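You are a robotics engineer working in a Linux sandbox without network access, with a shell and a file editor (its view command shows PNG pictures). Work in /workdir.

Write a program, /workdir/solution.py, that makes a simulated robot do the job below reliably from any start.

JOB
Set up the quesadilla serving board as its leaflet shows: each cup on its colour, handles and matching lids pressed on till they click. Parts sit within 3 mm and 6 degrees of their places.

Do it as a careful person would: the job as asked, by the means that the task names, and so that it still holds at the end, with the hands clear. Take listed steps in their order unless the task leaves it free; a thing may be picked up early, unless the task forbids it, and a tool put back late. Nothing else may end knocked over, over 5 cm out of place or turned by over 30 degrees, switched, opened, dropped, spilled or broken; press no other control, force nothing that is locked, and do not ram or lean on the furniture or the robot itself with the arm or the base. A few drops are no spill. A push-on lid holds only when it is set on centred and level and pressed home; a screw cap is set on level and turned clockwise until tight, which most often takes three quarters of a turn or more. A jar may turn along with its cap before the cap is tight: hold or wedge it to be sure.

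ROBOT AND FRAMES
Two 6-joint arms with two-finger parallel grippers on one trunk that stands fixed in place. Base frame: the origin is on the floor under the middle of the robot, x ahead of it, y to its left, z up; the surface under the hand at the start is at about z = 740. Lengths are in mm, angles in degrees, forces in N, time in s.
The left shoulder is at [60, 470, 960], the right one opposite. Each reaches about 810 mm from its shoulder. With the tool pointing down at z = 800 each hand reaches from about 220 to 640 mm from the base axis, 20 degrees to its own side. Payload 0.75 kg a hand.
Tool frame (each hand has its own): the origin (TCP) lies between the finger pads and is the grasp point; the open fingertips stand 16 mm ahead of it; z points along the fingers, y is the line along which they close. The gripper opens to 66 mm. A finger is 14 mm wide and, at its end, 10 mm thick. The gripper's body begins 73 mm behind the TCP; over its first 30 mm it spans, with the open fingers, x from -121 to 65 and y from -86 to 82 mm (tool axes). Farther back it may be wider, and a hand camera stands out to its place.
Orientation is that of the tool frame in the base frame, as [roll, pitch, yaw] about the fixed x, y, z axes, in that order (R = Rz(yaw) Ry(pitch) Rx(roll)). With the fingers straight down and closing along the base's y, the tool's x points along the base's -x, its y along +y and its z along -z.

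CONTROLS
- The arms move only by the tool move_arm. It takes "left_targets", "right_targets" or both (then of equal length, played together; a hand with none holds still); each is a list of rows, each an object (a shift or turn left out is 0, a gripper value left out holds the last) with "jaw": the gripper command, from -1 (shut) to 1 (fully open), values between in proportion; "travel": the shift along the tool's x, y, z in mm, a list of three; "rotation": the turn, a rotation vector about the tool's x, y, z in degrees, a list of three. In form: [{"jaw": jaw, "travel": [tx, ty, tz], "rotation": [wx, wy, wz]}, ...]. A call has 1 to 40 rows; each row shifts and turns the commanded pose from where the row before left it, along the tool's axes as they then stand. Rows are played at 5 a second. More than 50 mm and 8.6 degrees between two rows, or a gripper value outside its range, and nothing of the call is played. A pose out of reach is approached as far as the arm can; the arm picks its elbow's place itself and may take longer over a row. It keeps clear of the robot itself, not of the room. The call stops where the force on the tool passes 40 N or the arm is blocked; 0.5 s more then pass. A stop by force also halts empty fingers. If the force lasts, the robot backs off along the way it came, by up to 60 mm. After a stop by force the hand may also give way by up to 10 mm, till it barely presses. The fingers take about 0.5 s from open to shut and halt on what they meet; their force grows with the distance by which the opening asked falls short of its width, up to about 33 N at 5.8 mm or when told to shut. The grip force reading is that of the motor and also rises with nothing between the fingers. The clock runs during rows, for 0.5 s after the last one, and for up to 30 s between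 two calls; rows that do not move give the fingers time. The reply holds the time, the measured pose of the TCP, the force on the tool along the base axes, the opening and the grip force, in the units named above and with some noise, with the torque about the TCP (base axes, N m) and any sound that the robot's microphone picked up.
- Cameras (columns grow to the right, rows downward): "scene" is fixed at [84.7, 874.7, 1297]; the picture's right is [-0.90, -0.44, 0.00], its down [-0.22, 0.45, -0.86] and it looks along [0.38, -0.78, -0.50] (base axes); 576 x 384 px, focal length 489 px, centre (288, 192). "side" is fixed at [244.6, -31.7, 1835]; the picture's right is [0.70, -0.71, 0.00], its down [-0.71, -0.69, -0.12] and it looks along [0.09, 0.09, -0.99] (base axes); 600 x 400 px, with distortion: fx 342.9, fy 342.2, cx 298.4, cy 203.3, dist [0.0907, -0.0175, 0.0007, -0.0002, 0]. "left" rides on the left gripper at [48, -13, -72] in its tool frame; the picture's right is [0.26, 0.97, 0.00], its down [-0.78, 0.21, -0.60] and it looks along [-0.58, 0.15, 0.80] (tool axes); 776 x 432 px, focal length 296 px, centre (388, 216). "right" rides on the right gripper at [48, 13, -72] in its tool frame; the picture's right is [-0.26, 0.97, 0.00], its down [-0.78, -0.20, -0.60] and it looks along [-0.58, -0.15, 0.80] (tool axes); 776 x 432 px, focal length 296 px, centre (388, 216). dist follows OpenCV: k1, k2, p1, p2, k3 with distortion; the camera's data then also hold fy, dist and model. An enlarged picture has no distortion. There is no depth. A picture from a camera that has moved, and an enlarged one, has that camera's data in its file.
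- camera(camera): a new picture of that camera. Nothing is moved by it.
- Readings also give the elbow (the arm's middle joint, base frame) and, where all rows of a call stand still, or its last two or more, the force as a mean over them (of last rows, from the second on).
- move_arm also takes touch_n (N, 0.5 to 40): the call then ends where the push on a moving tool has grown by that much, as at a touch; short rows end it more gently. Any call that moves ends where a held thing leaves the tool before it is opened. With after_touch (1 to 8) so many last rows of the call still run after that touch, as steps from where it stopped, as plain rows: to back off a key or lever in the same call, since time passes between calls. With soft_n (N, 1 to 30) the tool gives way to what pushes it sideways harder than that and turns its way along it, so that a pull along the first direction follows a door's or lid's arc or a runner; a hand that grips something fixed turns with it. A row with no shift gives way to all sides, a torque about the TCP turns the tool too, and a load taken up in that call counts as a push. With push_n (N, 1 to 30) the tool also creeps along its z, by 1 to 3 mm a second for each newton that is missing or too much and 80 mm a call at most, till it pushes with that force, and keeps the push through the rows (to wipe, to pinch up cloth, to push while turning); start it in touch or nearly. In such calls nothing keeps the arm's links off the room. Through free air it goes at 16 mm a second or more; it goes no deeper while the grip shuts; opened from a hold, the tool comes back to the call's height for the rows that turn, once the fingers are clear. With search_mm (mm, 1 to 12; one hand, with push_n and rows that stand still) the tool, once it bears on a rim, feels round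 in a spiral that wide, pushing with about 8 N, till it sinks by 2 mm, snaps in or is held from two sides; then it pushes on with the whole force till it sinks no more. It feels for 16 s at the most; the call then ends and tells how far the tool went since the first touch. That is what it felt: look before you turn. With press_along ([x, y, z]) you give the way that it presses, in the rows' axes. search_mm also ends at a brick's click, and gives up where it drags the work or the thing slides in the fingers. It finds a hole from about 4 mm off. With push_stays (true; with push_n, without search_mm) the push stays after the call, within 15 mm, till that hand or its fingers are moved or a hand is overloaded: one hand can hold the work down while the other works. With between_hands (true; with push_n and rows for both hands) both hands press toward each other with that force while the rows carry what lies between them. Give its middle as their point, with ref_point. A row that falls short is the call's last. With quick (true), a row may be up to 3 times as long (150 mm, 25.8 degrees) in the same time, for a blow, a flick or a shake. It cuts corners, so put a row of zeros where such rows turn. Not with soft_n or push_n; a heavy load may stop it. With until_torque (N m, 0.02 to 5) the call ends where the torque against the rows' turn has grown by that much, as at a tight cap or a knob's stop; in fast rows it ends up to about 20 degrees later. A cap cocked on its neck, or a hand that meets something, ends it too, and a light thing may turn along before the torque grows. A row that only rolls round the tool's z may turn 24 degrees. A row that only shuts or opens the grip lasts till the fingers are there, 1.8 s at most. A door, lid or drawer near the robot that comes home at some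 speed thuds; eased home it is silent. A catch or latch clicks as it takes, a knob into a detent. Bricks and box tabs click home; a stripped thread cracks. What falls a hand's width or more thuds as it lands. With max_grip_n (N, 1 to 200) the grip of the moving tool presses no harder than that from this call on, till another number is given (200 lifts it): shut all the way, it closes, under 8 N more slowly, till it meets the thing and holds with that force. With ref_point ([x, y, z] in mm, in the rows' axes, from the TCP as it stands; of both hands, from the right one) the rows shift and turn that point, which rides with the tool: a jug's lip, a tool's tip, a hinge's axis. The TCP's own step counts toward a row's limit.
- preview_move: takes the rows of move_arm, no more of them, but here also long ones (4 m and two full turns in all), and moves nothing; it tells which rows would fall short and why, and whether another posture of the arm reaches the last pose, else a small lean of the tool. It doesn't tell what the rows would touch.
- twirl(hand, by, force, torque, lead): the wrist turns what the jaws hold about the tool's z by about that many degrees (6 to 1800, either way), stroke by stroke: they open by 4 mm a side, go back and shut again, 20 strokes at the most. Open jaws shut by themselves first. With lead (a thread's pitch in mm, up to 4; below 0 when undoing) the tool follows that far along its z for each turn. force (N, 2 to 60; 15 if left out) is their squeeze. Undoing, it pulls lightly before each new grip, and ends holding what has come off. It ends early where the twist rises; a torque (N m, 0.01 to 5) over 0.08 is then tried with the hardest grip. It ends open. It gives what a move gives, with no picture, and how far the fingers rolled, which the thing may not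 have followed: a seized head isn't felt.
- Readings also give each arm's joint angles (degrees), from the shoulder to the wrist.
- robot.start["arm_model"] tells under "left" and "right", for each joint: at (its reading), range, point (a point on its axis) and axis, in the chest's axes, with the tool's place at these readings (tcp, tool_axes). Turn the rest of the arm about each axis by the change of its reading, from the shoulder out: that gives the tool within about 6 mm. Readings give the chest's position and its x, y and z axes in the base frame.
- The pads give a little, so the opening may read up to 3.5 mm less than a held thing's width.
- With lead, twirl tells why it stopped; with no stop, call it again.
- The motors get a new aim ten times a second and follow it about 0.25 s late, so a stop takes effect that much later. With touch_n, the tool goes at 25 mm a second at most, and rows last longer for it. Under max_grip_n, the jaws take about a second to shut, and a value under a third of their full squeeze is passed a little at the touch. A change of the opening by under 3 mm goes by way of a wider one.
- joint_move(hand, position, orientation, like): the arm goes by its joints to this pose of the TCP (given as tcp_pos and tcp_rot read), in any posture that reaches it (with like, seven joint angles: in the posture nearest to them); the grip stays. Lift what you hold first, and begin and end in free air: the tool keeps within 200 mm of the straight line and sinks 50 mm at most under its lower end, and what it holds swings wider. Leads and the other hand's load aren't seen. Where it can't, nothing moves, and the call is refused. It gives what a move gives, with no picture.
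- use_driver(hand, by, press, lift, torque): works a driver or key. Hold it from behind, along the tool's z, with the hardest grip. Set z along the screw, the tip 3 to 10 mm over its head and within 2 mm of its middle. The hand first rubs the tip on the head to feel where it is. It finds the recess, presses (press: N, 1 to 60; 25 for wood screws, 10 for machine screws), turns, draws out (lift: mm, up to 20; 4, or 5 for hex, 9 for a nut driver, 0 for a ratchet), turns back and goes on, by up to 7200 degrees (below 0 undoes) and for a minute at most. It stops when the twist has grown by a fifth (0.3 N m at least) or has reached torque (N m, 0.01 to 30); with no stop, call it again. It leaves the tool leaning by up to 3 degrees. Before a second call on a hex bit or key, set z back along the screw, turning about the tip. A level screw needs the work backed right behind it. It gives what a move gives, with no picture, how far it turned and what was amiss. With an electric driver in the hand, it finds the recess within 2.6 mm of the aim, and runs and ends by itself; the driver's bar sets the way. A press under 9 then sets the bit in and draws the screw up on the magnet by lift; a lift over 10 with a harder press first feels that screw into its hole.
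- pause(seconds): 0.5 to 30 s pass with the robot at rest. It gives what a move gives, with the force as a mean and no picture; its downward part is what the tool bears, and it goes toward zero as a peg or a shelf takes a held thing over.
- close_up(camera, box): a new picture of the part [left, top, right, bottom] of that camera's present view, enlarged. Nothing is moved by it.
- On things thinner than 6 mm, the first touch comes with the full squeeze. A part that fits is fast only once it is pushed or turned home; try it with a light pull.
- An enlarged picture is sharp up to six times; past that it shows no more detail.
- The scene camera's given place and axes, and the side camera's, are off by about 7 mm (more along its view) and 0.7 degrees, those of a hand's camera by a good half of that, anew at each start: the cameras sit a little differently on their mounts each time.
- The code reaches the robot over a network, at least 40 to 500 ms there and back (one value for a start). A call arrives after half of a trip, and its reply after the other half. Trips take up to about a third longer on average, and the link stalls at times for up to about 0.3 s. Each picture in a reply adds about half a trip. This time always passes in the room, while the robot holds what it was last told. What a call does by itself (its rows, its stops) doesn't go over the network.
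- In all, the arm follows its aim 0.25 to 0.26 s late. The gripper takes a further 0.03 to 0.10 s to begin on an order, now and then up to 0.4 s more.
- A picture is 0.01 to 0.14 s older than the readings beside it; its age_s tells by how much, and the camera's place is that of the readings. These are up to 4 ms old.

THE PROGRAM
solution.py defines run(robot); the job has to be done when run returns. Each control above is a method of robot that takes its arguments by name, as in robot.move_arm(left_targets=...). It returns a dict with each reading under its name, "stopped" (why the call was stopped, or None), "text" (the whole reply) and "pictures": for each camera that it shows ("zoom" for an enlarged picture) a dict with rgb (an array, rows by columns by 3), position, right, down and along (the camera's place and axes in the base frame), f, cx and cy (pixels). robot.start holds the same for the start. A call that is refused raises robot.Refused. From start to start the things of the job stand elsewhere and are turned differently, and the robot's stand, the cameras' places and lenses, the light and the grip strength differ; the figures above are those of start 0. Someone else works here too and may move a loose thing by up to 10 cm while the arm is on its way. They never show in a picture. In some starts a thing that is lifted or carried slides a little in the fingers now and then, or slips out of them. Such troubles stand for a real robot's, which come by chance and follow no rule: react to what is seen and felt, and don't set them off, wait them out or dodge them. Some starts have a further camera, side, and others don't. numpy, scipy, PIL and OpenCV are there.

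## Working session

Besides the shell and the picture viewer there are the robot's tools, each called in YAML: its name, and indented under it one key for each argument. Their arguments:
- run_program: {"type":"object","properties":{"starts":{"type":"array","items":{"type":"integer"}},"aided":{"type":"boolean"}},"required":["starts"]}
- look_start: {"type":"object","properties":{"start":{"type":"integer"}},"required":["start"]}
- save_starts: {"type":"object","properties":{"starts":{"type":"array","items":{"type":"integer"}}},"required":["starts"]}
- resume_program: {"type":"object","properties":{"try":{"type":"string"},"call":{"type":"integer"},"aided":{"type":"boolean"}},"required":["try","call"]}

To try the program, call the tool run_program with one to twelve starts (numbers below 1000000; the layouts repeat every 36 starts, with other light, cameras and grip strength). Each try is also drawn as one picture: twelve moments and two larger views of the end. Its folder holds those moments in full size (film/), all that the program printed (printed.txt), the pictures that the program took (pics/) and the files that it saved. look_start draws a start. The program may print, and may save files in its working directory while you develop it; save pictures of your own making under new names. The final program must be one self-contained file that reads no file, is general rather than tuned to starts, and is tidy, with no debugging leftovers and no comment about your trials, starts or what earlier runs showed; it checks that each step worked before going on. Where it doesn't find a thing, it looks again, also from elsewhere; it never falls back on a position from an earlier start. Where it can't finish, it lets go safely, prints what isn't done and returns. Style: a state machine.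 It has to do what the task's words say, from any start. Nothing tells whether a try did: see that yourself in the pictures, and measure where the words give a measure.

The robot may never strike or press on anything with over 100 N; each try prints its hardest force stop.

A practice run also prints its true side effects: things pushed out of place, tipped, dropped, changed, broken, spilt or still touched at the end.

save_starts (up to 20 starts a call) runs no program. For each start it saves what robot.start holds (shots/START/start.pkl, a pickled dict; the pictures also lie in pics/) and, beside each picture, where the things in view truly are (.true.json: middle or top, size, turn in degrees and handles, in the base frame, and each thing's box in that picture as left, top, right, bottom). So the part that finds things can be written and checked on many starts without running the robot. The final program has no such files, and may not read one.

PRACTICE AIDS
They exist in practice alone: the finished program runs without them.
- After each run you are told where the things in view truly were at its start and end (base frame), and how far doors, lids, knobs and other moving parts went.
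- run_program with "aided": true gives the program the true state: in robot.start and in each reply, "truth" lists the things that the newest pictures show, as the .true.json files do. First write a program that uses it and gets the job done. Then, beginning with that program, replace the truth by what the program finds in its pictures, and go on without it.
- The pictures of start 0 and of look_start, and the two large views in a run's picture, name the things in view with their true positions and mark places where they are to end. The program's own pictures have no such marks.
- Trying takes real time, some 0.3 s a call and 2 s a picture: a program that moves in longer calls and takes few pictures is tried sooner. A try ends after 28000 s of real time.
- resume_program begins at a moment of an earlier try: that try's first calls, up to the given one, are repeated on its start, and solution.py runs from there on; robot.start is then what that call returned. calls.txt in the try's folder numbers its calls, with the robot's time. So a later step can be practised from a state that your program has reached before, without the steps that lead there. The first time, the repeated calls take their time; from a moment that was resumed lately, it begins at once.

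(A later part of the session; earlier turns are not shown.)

```bash
cd /workdir/dev; wc -l p*.py; cat p7_job.py
```

```text
  458 p1_geom.py
  158 p2_shapes.py
  205 p3_seeing.py
  235 p4_arm.py
  129 p5_plan.py
   84 p6_world.py
  582 p7_job.py
 1851 total


# ---------------------------------------------------------------- the job

State = enum.Enum("State", "CALIBRATE SURVEY CHOOSE SEARCH APPROACH GRASP SHOW ALIGN INSERT RELEASE SQUARE WITHDRAW CHECK "
                           "RECOVER SET_ASIDE INSPECT FINISH DONE")
TRIES, SETBACKS = 8, 60
FOUND = 0.45
GIVES = (0.0, 3.0)
# How far each sort of part may be off after it has been put down: shifts and turns along its own axes.
PLAY = {"handle": (0.8, 0.8, 0.5, 0, 0, 1), "divider": (0.8, 0.8, 1.5, 0, 0, 1.5), "cup": (2.5, 2.5, 3, 7, 7, 0),
        "lid": (1.5, 1.5, 0.5, 0, 0, 0), "spoon": (0.5, 0.5, 0.5, 2, 2, 6), "quesadilla": (3, 3, 0.5, 1, 0, 2.5)}
CALIBRATION_SIGHTS = ((230, -50, 5), (220, 0, 35), (200, 100, 15), (210, 45, 28), (190, 10, 12))
SURVEY_SIGHTS = ((620, 70, 0), (640, 270, 0), (480, 290, 0), (330, 270, 0), (430, 250, 90))


class Job:
    """The state machine. Each state is a method that returns the next state."""

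    def __init__(self, robot):
        self.robot, self.world = robot, World()
        self.arms = {hand: Arm(robot, hand) for hand in HANDS}
        self.arm = self.arms["right"]
        self.seats = [Seat(kind, local, self.world.board, kind.depth, n)
                      for n, step in enumerate(LEAFLET_STEPS) for kind, local in step]
        self.pictures, self.hints, self.unchecked, self.loosened = [], [], [], set()
        self.goal = self.seat = self.origin = self.part = self.carry = self.aim = None
        self.calibrated = self.touched = False
        self.setbacks = self.inspections = self.shows = 0
        self.failed = None

    def run(self):
        state = State.CALIBRATE
        while state is not State.DONE:
            try:
                state = self.step(state)
            except (Trouble, self.robot.Refused) as trouble:
                print(f"{state.name}: {trouble}")
                self.setbacks, self.failed = self.setbacks + 1, state
                state = State.DONE if state is State.FINISH else State.RECOVER if self.setbacks < SETBACKS else State.FINISH

    def step(self, state):
        return getattr(self, state.name.lower())()

    # ---- looking

    def use(self, hand):
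        """Makes room for one arm by parking the other."""
        if self.arm.hand != hand:
            try:
                self.arm.travel(parked(self.arm.hand))
            finally:
                self.switch()
        return self.arm

    def switch(self):
        """Goes on with the other arm, and leaves this one where it is."""
        other = self.arms[OTHER[self.arm.hand]]
        other.take({**self.arm.reply, "text": ""})
        other.lose_command()
        self.arm = other

    def peer(self, point, distance, yaw=0.0, lean=0.0):
        """A view of a point from the hand in use, if it can reach a place for that."""
        arm = self.arm
        T = peering(arm.hand, point, distance, yaw, lean)
        if T is None:
            return None
        arm.travel(T, None if arm.load else WIDE_OPEN)
        view = arm.look()
        view.blockers += [(arm.load.kind.shape, arm.load.T)] if arm.load else []
        return view

    def lose(self, thing):
        """Gives up what is known of a thing's place, and looks there first."""
        self.hints.insert(0, thing.T[:3, 3])
        if thing is self.world.board:
            self.world.board_yaw = yaw_of(thing.T)
        thing.carrier = thing.local = None

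    def refit(self, thing, views, shifted, turned):
        """Corrects the pose of a thing on the table by some views, or finds that it has gone."""
        fit = self.world.fit_standing(views, thing, thing.T, shifted, turned)
        if fit.support > FOUND:
            thing.put(fit.T)
        elif shifted > 2 or fit.seen > 30:
            self.world.mistaken.append((thing.kind, thing.T))
            self.lose(thing)
            raise Trouble(f"the {thing.kind.title} is not where it was")

    def fit_load(self, views, slide, pivot=0.0):
        """How the held part sits between the fingers, if it may have slid by about so much and pivoted.
        A spoon may also have spun on its stem, which doesn't matter till it stands."""
        part, pads = self.arm.load, views[0].tool @ PADS
        T = pads @ turn(1, pivot) @ inv(PADS) @ clamped(self.carry.held, inv(part.local))
        rock = 0.8 if part.kind.round else 0.5
        spread = about(pads, T, [slide, 0.4, slide, rock, 1.4 * slide, rock])
        spread[5] *= not part.kind.round
        if part.kind is not SPOON:
            return self.world.fit(views, part, T, spread)
        fit = self.world.fit(views, part, T, np.c_[spread, (0, 0, 0, 0, 0, 6)])
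        fit.T = fit.T @ turn(2, -offset(T, fit.T)[5])
        return fit

    def refit_load(self, view):
        """Corrects the held part's pose. How a spoon or a cup has slid is more than one view can tell."""
        part = self.arm.load
        near, far = self.fit_load([view], 1.0), self.fit_load([view], 5.0)
        vague = part.kind.name in ("spoon", "cup")
        fit = far if far.support > max(near.support + 0.1 + 0.15 * vague * self.shows, 0.5) else near
        if vague and moved(part.kind.shape, near.T, fit.T) > 2 or fit.support < 0.4 - 0.15 * self.shows:
            raise Trouble(f"the {part.kind.title} seems to have moved in the fingers")
        if fit.support > 0.35:
            part.put(fit.T, self.arm)

    # ---- finding the things

    def calibrate(self):
        """Finds the board and, by views of it from many sides, where each hand truly is."""
        self.pictures, sightings, board = [], [], None
        for hand in HANDS:
            arm, side = self.use(hand), SIDE[hand]
            first = (400, (40, 160, -80)[self.setbacks % 3], BOARD_Z) if board is None else board[:3, 3]
            for yaw in (45, -20, 90):
                if self.peer(first, 320, yaw * side, 14) and arm.calibration.fit_mount(arm.picture, round(arm.opening)):
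                    break
            view = arm.calibration.view(arm.picture, fingers(round(arm.opening)))
            if board is None:
                board = sweep_board(view, Plan(200, 640, -340, 340, 3.0), np.arange(0, 360, 4), BOARD.shape.marks)[0][1]
            board = self.sight_board(view, board, sightings)
            for x, y, yaw in SURVEY_SIGHTS:
                point = (x, board[1, 3] + y * side - 40 * (side < 0), TABLE_Z)
                if self.peer(point, 300, yaw * side - heading(hand, point), 8 * (x > 600)):
                    self.pictures.append((arm, arm.picture))
        self.world.board.put(board)
        self.calibrated = True
        return State.SURVEY

    def sight_board(self, view, board, sightings):
        """Adds the sightings of the arm in use, beginning with the given view; returns the board's pose."""
        arm, count, misses = self.arm, 0, 0
        for sight in (None,) + CALIBRATION_SIGHTS:
            view = self.peer(board[:3, 3], sight[0], sight[1] * SIDE[arm.hand], sight[2]) if sight else view
            if view:
                self.pictures.append((arm, arm.picture))
                spread = np.array([8, 8, 8, 2.5, 2.5, 2.5]) * (0.4 if count else 1)
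                fit = track([view], BOARD.shape, board, about(view.tool, board, spread))
                if fit.support < 0.6:
                    misses += 1
                else:
                    sightings.append(Sighting(arm.calibration, view, fit))
                    board, misfit = calibrate([each.calibration for each in self.arms.values()], sightings, board)
                    count += 1
            if misses > 1 or count and misfit.max() > 3:
                raise Trouble("the views of the board do not agree")
        if count < 3:
            raise Trouble(f"the {arm.hand} hand sees too little of the board")
        return board

    def survey(self):
        """Finds the parts in the pictures taken so far."""
        views = [arm.calibration.view(picture, fingers(round(WIDE_OPEN))) for arm, picture in self.pictures]
        middle = self.world.board.T[1, 3]
        self.hints = self.world.find(views, Plan(220, 780, middle - 540, middle + 440, 3.0), 0.52)
        return State.CHOOSE

    def search(self):
        """Looks for the missing things at the next likely place."""
        x, y = self.hints.pop(0)[:2]
        if not self.arm.load and y * SIDE[self.arm.hand] < (-110 if x < 520 else -30):
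            self.use("left" if y > 0 else "right")
        views = [self.peer((x, y, TABLE_Z), 330, yaw, 10) for yaw in (-50, 50)]
        views = [view for view in views if view]
        if views:
            self.world.find(views, Plan(max(x - 260, 200), min(x + 260, 780), y - 260, y + 260, 3.0), 0.46)
        return State.CHOOSE

    def comb(self):
        """Plans a search of the whole table."""
        places = [np.array([x, y]) for x in (370, 600) for y in range(-540, 541, 180)]
        self.hints = sorted(places, key=lambda place: (place[1] * SIDE[self.arm.hand] < 0, abs(place[1])))

    # ---- deciding

    def choose(self):
        """Decides which part goes where next, and by which hand."""
        world = self.world
        if not world.missing():
            self.hints = []
        if self.hints:
            return State.SEARCH
        if self.arm.load:
            return self.go_on_with_load()
        self.note_pops()
        if self.unchecked and world.board.located:
            return State.CHECK
        due = [seat for seat in self.seats if not seat.part and seat.tries < TRIES and not self.lacks_cup(seat)]
        if not due:
            return State.INSPECT
        due = [seat for seat in due if seat.step == due[0].step]
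        seated = [seat.part for seat in self.seats]
        loose = [part for part in world.things(*seated) if any(part.kind is seat.kind for seat in due)]
        ready = [seat for seat in due if any(part.kind is seat.kind for part in loose)]
        if not ready or not world.board.located:
            for seat in due:
                seat.tries += TRIES // 2
            self.comb()
            return State.CHOOSE
        gaps = {seat: [apart(seat.T, part.T) for part in loose] for seat in ready}
        self.goal = goal = max(ready, key=lambda seat: (seat.tries > 0 and min(gaps[seat]) < 12, sum(gaps[seat])))
        loose = [part for part in loose if part.kind is goal.kind]
        loose = [part for part in loose if apart(part.T, goal.T) < 12] or loose
        for give in GIVES:
            self.part, self.carry, self.seat = plan_move(world, loose, goal, self.stops(goal), give)
            if self.part:
                return State.APPROACH
        raise Trouble(f"no way found to bring a {goal.kind.title} to its place")

    def note_pops(self):
        """A pop means that a pressed part near the hand may have come loose: it is to be pressed again."""
        for place in [place for sound, place in self.arm.sounds if sound == "pop"]:
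            for seat in self.seats:
                if seat.kind.clicks and seat.part and seat.part.located and apart(seat.T, place) < 100:
                    self.loosened.add(seat.part)
                    seat.part, seat.tries = None, seat.tries + 1
        self.arm.sounds = []

    def cup_under(self, seat):
        return next(other for other in self.seats if other.kind is CUPS[seat.kind.colour]).part

    def lacks_cup(self, seat):
        return seat.kind.name == "lid" and not self.cup_under(seat)

    def stops(self, goal):
        """Free places where a part can be put down on its way to the goal."""
        kind, board, rack = goal.kind, self.world.board, self.world.rack
        stops = [Seat(kind, local, rack, RACK.height - local[2, 3]) for other, local in RACK_SEATS if other is kind]
        if kind in (DIVIDER, SPOON, QUESADILLA):
            stops += [seat for seat in self.seats if seat.kind is kind and seat is not goal]
        if kind.colour:
            stops += [Seat(kind, flat(u, v, 0, yaw), board) for u, v in ((-85, -72), (-85, 72), (-40, -72), (-40, 72))
                      for yaw in ((0,) if kind is not HANDLE else (0, 30, -30))]
        return [stop for stop in stops if stop.located and self.world.is_free(Thing(kind), stop.T, stop.carrier)]

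    def delivery(self, seat):
        """The grip with which the held part can be brought to a seat."""
        part = self.arm.load
        grip = letting_go(part.kind, inv(part.local))
        for give in GIVES if seat.located else ():
            best = stance(Room(self.world.things(part), give), self.arm.hand, part.kind, seat.T, [grip], True, 2.5)
            if best is not NO_GRIP:
                return best
        return NO_GRIP

    def go_on_with_load(self):
        """Goes on with the held part; if its place can't be reached, it is put down at a stop, or put back."""
        goal, found = self.goal, self.world.board.located
        if not found and goal.tries < TRIES:
            goal.tries += TRIES // 2
            self.comb()
            return State.CHOOSE
        for seat in ([self.seat] + self.stops(goal) if found and goal.tries < TRIES else []) + [self.origin]:
            grip = self.delivery(seat)
            if grip is not NO_GRIP and goal.tries < 2 * TRIES:
                goal.tries += seat is not self.seat
                self.seat, self.aim = seat, shift(seat.correction) @ grip.pose @ self.arm.load.local
                return State.ALIGN
        return State.SET_ASIDE

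    # ---- taking a part

    def approach(self):
        """Goes over the part, and makes sure of its pose from far and from near."""
        part, arm, grip = self.part, self.use(self.carry.hand), self.carry.grip.pose
        planned, views = part.T, []
        arm.travel(looking(arm.hand, part.kind, part.T @ grip, False), WIDE_OPEN)
        for near in (False, True):
            if near:
                arm.move(looking(arm.hand, part.kind, part.T @ grip, True), 14, rest=2)
            views = views * (part.kind is QUESADILLA) + [arm.look()]
            self.refit(part.carrier or part, views, *((1.5, 1.2) if near else (5, 4)))
            if part.carrier is self.world.board:
                fit = self.world.fit(views, part, part.T, [2, 2, 0, 0, 0, 0 if part.kind.round else 2])
                part.put(fit.T, part.carrier)
            if apart(part.T, planned) > 12:
                return State.CHOOSE
        return State.GRASP

    def grasp(self):
        arm, part, grip = self.arm, self.part, self.carry.grip
        kind, T = part.kind, part.T @ grip.pose
        self.seat.attempts.append(self.carry)
        arm.move(shift(z=12) @ T @ shift(z=-8), 4, jaws=grip.opening, rest=2)
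        if grip.opening < kind.width + 8:
            arm.settle(shift(z=10) @ T @ shift(z=-7), 0.8)
        arm.move(shift(z=5) @ T, 4)
        if (arm.tool - T)[2, 3] < 9.5:
            arm.settle(T, 1.8)
        if norm((arm.tool - T)[:3, 3]) > 5:
            raise Trouble(f"the hand does not get to the {kind.title}")
        arm.set_jaws(0, kind.squeeze)
        slid = offset(grip.pose, inv(part.T) @ arm.tool)
        if not arm.holds(kind):
            arm.play([{}] * 5)
        if not arm.holds(kind):
            self.lose(part)
            raise Trouble(f"the fingers missed the {kind.title}")
        sunk = part.carrier.kind.height - part.local[2, 3] if part.carrier else 0.0
        self.origin, self.shows = Seat(kind, part.local, part.carrier, sunk * (sunk > 3)), 0
        arm.load, part.carrier, part.local = part, arm, clamped(self.carry.held, nudge(self.carry.held, slid))
        if part in self.loosened and apart(part.T, self.goal.T) < 5:
            arm.move(shift(z=5) @ arm.tool, 2.5, learn=False)
            if arm.press(20) or not arm.sounds:
                self.seat, self.aim = self.goal, inv(self.goal.T) @ self.origin.T
                return State.RELEASE
        arm.lift(45)
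        if not arm.holds(kind):
            raise Trouble(f"the {kind.title} has left the fingers")
        return State.CHOOSE

    def show(self):
        """Has the other hand look at the held part from the side, to tell how it sits between the fingers."""
        arm, part = self.arm, self.arm.load
        side, hand_shape = SIDE[arm.hand], fingers(round(arm.opening), True)
        place = shift(420, 90 * side, CLEAR_Z + 15)
        poses = [place @ turn(2, yaw) @ inv(part.local) for yaw in range(0, 360, 10)]
        arm.travel(min(poses, key=lambda T: strain(arm.hand, T) - 20 * abs(T[1, 1])))
        own, point = arm.look(), apply(part.T, (0, 0, part.kind.height / 2))
        self.shows += 1
        self.switch()
        try:
            view = self.peer(point, 280, 90 * side - heading(self.arm.hand, point), 80)
            arm.take({**self.arm.reply, "text": ""})
            tool = arm.tool
        finally:
            self.use(arm.hand)
        if view:
            fit = track([view], hand_shape, tool, [2.5, 1, 2.5, 0.3, 0.5, 0.3])
            view.frame = own.tool @ inv(fit.T if fit.support > FOUND else tool) @ view.frame
            view.blockers.append((fingers(round(arm.opening)), own.tool))
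            fit = max((self.fit_load([own, view], 4.0, pivot) for pivot in (0, -15, 15, -30, 30)), key=lambda fit: fit.support)
            if fit.support > 0.35:
                part.local = inv(own.tool) @ fit.T
        return State.CHOOSE

    # ---- placing it

    def target(self):
        """The pose that the part is to have."""
        T = self.seat.T @ self.aim
        if self.seat is self.goal and self.seat.kind.name == "lid":
            T[:2, 3] = self.cup_under(self.seat).T[:2, 3]
        return T

    def above(self, height):
        """The tool's pose that holds the part so high over its place."""
        return shift(z=height) @ self.target() @ inv(self.arm.load.local)

    def height(self):
        return self.arm.load.T[2, 3] - self.target()[2, 3]

    def sight(self, shifted, turned):
        """Measures the held part and its place in one picture."""
        arm, world = self.arm, self.world
        if not arm.holds(arm.load.kind):
            raise Trouble(f"the {arm.load.kind.title} has left the fingers")
        view = arm.look()
        self.refit_load(view)
        if self.seat.carrier:
            self.refit(self.seat.carrier, [view], shifted, turned)
        if self.seat is self.goal and self.seat.kind.name == "lid":
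            cup = self.cup_under(self.seat)
            fit = world.fit([view], cup, cup.T, [0.7, 0.7, 0, 0, 0, 0])
            if fit.support > FOUND and fit.seen > 15:
                cup.put(fit.T, world.board)

    def align(self):
        """Carries the part over its place and brings it in line with it."""
        arm, depth = self.arm, self.seat.depth
        top = max(apply(thing.T, thing.kind.shape.corners)[:, 2].max() for thing in self.world.things(arm.load))
        arm.travel(self.above(max(top + 8 - self.target()[2, 3], depth + 26)))
        self.sight(3, 2)
        arm.move(self.above(depth + 11), 8)
        self.sight(1, 0.6)
        if self.height() > depth + 22:
            raise Trouble(f"something holds up the {arm.load.kind.title}")
        arm.move(self.above(depth + 6), 3)
        return State.INSERT

    def insert(self):
        """Lowers the part into its place and, if it is of that sort, presses it home."""
        kind = self.seat.kind
        if self.seat is self.goal and kind.clicks:
            self.press_on()
        elif self.seat.depth and kind is not QUESADILLA:
            self.push_in()
        else:
            self.set_down()
        T = self.arm.load.T
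        if not self.arm.clicked() and not (-9 < self.height() < 4 and apart(T, self.target()) < 6 and lean_of(T) < 9):
            raise Trouble(f"the {kind.title} does not go down into its place")
        return State.RELEASE

    def enter(self):
        """Lowers the part till it is just in its seat, or rests lightly on the rim."""
        self.arm.settle(self.above(self.seat.depth + 3), 1.0)
        if not self.arm.clicked():
            self.arm.move(self.above(self.seat.depth - 3.5), 1.5, learn=False)

    def feel(self, force):
        return self.arm.press(force, search_mm=3 + min(self.goal.tries, 4) / 2)

    def push_in(self):
        self.enter()
        self.arm.press(3)
        if self.height() > 4:
            self.feel(7)
            self.sight(1, 0.6)

    def press_on(self):
        arm = self.arm
        self.enter()
        clicked = arm.clicked() or self.feel(14)
        if not clicked and self.height() < 3 and apart(arm.load.T, self.target()) < 3:
            clicked = arm.press(22)
        if not clicked:
            raise Trouble(f"the {self.seat.kind.title} did not click")

    def set_down(self):
        arm, depth = self.arm, self.seat.depth
        if depth:
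            arm.settle(self.above(depth + 3), 1.3)
        arm.move(self.above(4), 3)
        if depth:
            self.sight(0.7, 0.4)
        arm.settle(self.above(1), 0.9)
        if self.height() > 3.5 and apart(arm.load.T, self.target()) < 3:
            arm.press(3)
        if self.height() > 3.5 and apart(arm.load.T, self.target()) < 3:
            self.feel(6)

    def release(self):
        arm, part, seat = self.arm, self.arm.load, self.seat
        if part in self.loosened:
            self.loosened.remove(part)
            arm.sounds = []
        arm.set_jaws(letting_go(part.kind, None).opening)
        part.put(self.target(), seat.carrier)
        self.touched = True
        arm.load, self.unchecked = None, [(part, seat)] if seat.carrier is self.world.board else []
        if seat is self.goal and part.kind.clicks:
            seat.part = part
        return State.SQUARE if part.kind is SPOON and seat is self.goal else State.WITHDRAW

    def square(self):
        """Pinches a standing spoon's dish for a moment, which turns it the right way."""
        arm, T = self.arm, self.target() @ shift(z=DISH_Z - SPOON.grip_z) @ self.carry.held
        arm.lift(DISH_Z - SPOON.grip_z + 8)
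        arm.settle(T, 1.3)
        arm.set_jaws(0, 10)
        arm.set_jaws(letting_go(SPOON, None).opening)
        return State.WITHDRAW

    def withdraw(self):
        arm, T = self.arm, self.arm.tool
        arm.lift(32)
        arm.move(looking(arm.hand, self.seat.kind, T, False), 15, jaws=WIDE_OPEN, rest=2, learn=False)
        return State.CHOOSE

    # ---- checking

    def check(self):
        """Looks whether parts of one sort have stayed where they were put."""
        kind = self.unchecked[0][0].kind
        checked = [(part, seat) for part, seat in self.unchecked if part.kind is kind]
        views = self.views_of([part for part, _ in checked])
        self.unchecked = [pair for pair in self.unchecked if pair not in checked]
        for part, seat in checked:
            seen = self.measure(views, part)
            if kind.clicks and seat.part:
                continue
            if seat.step is not None and (seat is self.goal or seat.part):
                seat.part = part if seen and self.is_in_place(part, seat) else None
                if not seat.part:
                    seat.tries += 1
                    seat.correction -= 0.7 * offset(seat.local, part.local)[0] * (kind is QUESADILLA)
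            if not seen:
                print(f"A {kind.title} has not stayed where it was put.")
                self.lose(part)
        return State.CHOOSE

    def views_of(self, parts):
        """Views of parts on the board, each brought in line with the board."""
        board, kind, views = self.world.board, parts[0].kind, []
        point = np.mean([apply(part.T, (0, 0, kind.height / 2)) for part in parts], 0)
        near = len(parts) == 1 and norm(self.arm.tool[:3, 3] - point) < 140
        if not near and point[1] * SIDE[self.arm.hand] < -120:
            self.use("left" if point[1] > 0 else "right")
        across = (yaw_of(board.T) - heading(self.arm.hand, point) + 90) % 180 - 90
        sights = [] if near and kind not in (SPOON, QUESADILLA) else [(170, across)] if near else [(220, across), (270, 0)]
        for sight in [None] * near + sights:
            view = self.peer(point, *sight) if sight else self.arm.look()
            if view:
                self.refit(board, [view], 2, 1)
                views.append((view, inv(board.T) @ view.frame))
        for view, frame in views:
            view.frame = board.T @ frame
        return [view for view, _ in views]

    def measure(self, views, part):
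        """Corrects the pose of a part on the board; tells whether it is there, as far as the views show."""
        fit = self.world.fit(views, part, part.T, PLAY[part.kind.name])
        if fit.seen < 10:
            return True
        if fit.support > FOUND:
            part.put(fit.T, self.world.board)
        return fit.support > 0.35

    def is_in_place(self, part, seat):
        """Whether a part is within its bounds; one with much play has to be well within them at first."""
        kind = part.kind
        bound = 1.9 if kind is QUESADILLA and seat.tries < 4 and not seat.part else 2.9
        points = [(0, 0, 0), (0, 0, kind.height / 2)]
        away = np.linalg.norm(apply(part.local, points) - apply(seat.local, points), axis=1).max()
        turned = min(norm(offset(seat.local @ turn(2, yaw), part.local)[3:]) for yaw in (0, 180))
        return away < bound + kind.round and (lean_of(part.local) if kind.round else turned) < 2 * bound

    def recover(self):
        """After a setback: gets the hand clear, and notes a part that it has lost."""
        arm, part = self.arm, self.arm.load
        if self.goal:
            self.goal.tries += 1
        arm.play([{}] * 2)
        if part and part.kind.clicks and arm.clicked():
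            return State.RELEASE
        if part and not arm.holds(part.kind):
            self.lose(part)
            arm.load = None
        if not arm.load and arm.opening < WIDE_OPEN - 8:
            arm.set_jaws(arm.opening + 8)
        arm.anchored = False
        if arm.tool[2, 3] < CLEAR_Z + 20:
            arm.lift(40)
        if arm.load and self.failed in (State.ALIGN, State.INSERT):
            return State.SHOW
        return State.CHOOSE if self.calibrated else State.CALIBRATE

    def set_aside(self):
        """Stands the held part on a free spot of the table."""
        arm, part = self.arm, self.arm.load
        room, grip = Room(self.world.things(part), GIVES[-1]), letting_go(part.kind, inv(part.local))
        spots = [flat(x, y, TABLE_Z, yaw) for x in (300, 400, 500) for y in range(-200, 451, 50) for yaw in range(0, 360, 45)]
        poses = [spot @ grip.pose for spot in spots if self.world.is_free(part, spot)]
        arm.travel(shift(z=12) @ min(poses, key=lambda T: strain(arm.hand, T) + room.crowding(T, WIDE_OPEN)))
        arm.press(3)
        arm.set_jaws(grip.opening)
        self.lose(part)
        arm.load = None
        arm.lift(60)
        return State.CHOOSE

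    def inspect(self):
        """Has the parts that stand loosely looked at once more, since placing one may have moved another."""
        self.inspections += 1
        if self.touched and self.inspections < 5:
            self.unchecked = [(seat.part, seat) for seat in self.seats if seat.part and seat.kind in (SPOON, QUESADILLA)]
        self.touched = False
        return State.CHOOSE if self.unchecked and self.world.board.located else State.FINISH

    def finish(self):
        """Puts down what is still held, takes the hands away and tells what isn't done."""
        for seat in self.seats:
            if not seat.part:
                print(f"Not done: a {seat.kind.title} is not in its place.")
        if self.arm.load:
            self.set_aside()
        self.arm.travel(parked(self.arm.hand))
        return State.DONE


def run(robot):
    Job(robot).run()
```

```bash
cd /workdir/dev; cat p6_world.py
```

```text
# ---------------------------------------------------------------- what is known of the table

def upright(T, z):
    return flat(T[0, 3], T[1, 3], z, yaw_of(T))


class World:
    """The board, the rack and the parts, as far as they have been found."""

    def __init__(self):
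        self.board, self.rack = Thing(BOARD), Thing(RACK)
        self.parts = [Thing(kind, local, self.rack) for kind, local in RACK_SEATS]
        self.parts += [Thing(kind) for step in LEAFLET_STEPS for kind, _ in step if kind.colour]
        self.board_yaw, self.mistaken = 0.0, []

    def things(self, *left_out):
        return [thing for thing in [self.board, self.rack] + self.parts if thing.located and thing not in left_out]

    def missing(self):
        return [thing for thing in [self.board, self.rack] + self.parts if thing.local is None]

    def riders(self, thing):
        return [part for part in self.parts if part.carrier is thing]

    def shape(self, thing):
        """A thing's shape, together with all that stands in it."""
        return Group([(thing.kind.shape, np.eye(4))] + [(part.kind.shape, part.local) for part in self.riders(thing)])

    def blockers(self, thing, T):
        return [(other.kind.shape, other.T) for other in self.things(thing, *self.riders(thing)) if apart(other.T, T) < 260]

    def fit(self, views, thing, T, sigma):
        return track(views, self.shape(thing), T, sigma, self.blockers(thing, T))

    def fit_standing(self, views, thing, T, shifted, turned):
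        """Fits a thing that stands on the table, allowing for what the calibration leaves."""
        T = upright(T, BOARD_Z if thing is self.board else TABLE_Z + 2 * (thing.kind is QUESADILLA))
        own = np.diag([shifted, shifted, 2.0 * (thing.kind is QUESADILLA), 0, 0, 0 if thing.kind.round else turned])
        spread = np.hstack([own, about(views[-1].tool, T, [0, 0, 1.0, 0.2, 0.2, 0])])
        return self.fit(views, thing, T, spread[:, spread.any(0)])

    def candidates(self, views, plan, thing):
        if thing is self.board:
            outline = BOARD.shape.marks[BOARD.shape.marks[:, 12] == 0.5]
            yaws = self.board_yaw + np.arange(-45, 46, 3)
            return [(1.0, T) for view in views for _, T in sweep_board(view, plan, yaws, outline)]
        wanted = sum(other.kind is thing.kind for other in self.parts)
        return sweep_colour(views, plan, thing.kind, 4 * wanted + 5) if thing.kind.colour else []

    def spot(self, views, plan, thing):
        """The likeliest poses of a thing in the views, each with its merit, best first."""
        found = []
        for score, T in self.candidates(views, plan, thing):
            near = best_views(views, self.shape(thing), T, 2) if score > 0.15 and self.is_free(thing, T) else []
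            fits = [self.fit_standing([view], thing, T, 5, 5) for view in near]
            fits = [fit for fit in fits if fit.seen > 15]
            if fits:
                agreed = len(fits) == 2 and apart(fits[0].T, fits[1].T) < 8
                merit = np.mean([fit.support for fit in fits]) * min(1.0, 0.5 + score) * (1.0 if agreed else 0.8)
                doubted = any(kind is thing.kind and apart(place, T) < 25 for kind, place in self.mistaken)
                found.append((merit - 0.15 * doubted, fits[0].T))
        return sorted(found, key=lambda item: -item[0])

    def find(self, views, plan, enough):
        """Looks for all missing things in the views. Returns places that are worth a closer look."""
        hints, spotted = [], {}
        for thing in self.missing():
            if thing.kind not in spotted:
                spotted[thing.kind] = self.spot(views, plan, thing)
            free = [(merit, T) for merit, T in spotted[thing.kind] if self.is_free(thing, T)]
            if free and free[0][0] > enough:
                thing.put(free[0][1])
            else:
                hints += [T[:3, 3] for merit, T in free[:2] if merit > 0.28]
        return hints

    def is_free(self, thing, T, *left_out):
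        """Whether a thing at this pose would keep clear of the known ones."""
        corners = thing.kind.shape.corners
        core = apply(T, np.vstack([scale * corners + (1 - scale) * corners.mean(0) for scale in (0.2, 0.6)]))
        return not any(solid.depth(apply(inv(other.T), core)).min() < 0
                       for other in self.things(thing, *self.riders(thing), *left_out) for solid in other.kind.shape.solids)
```

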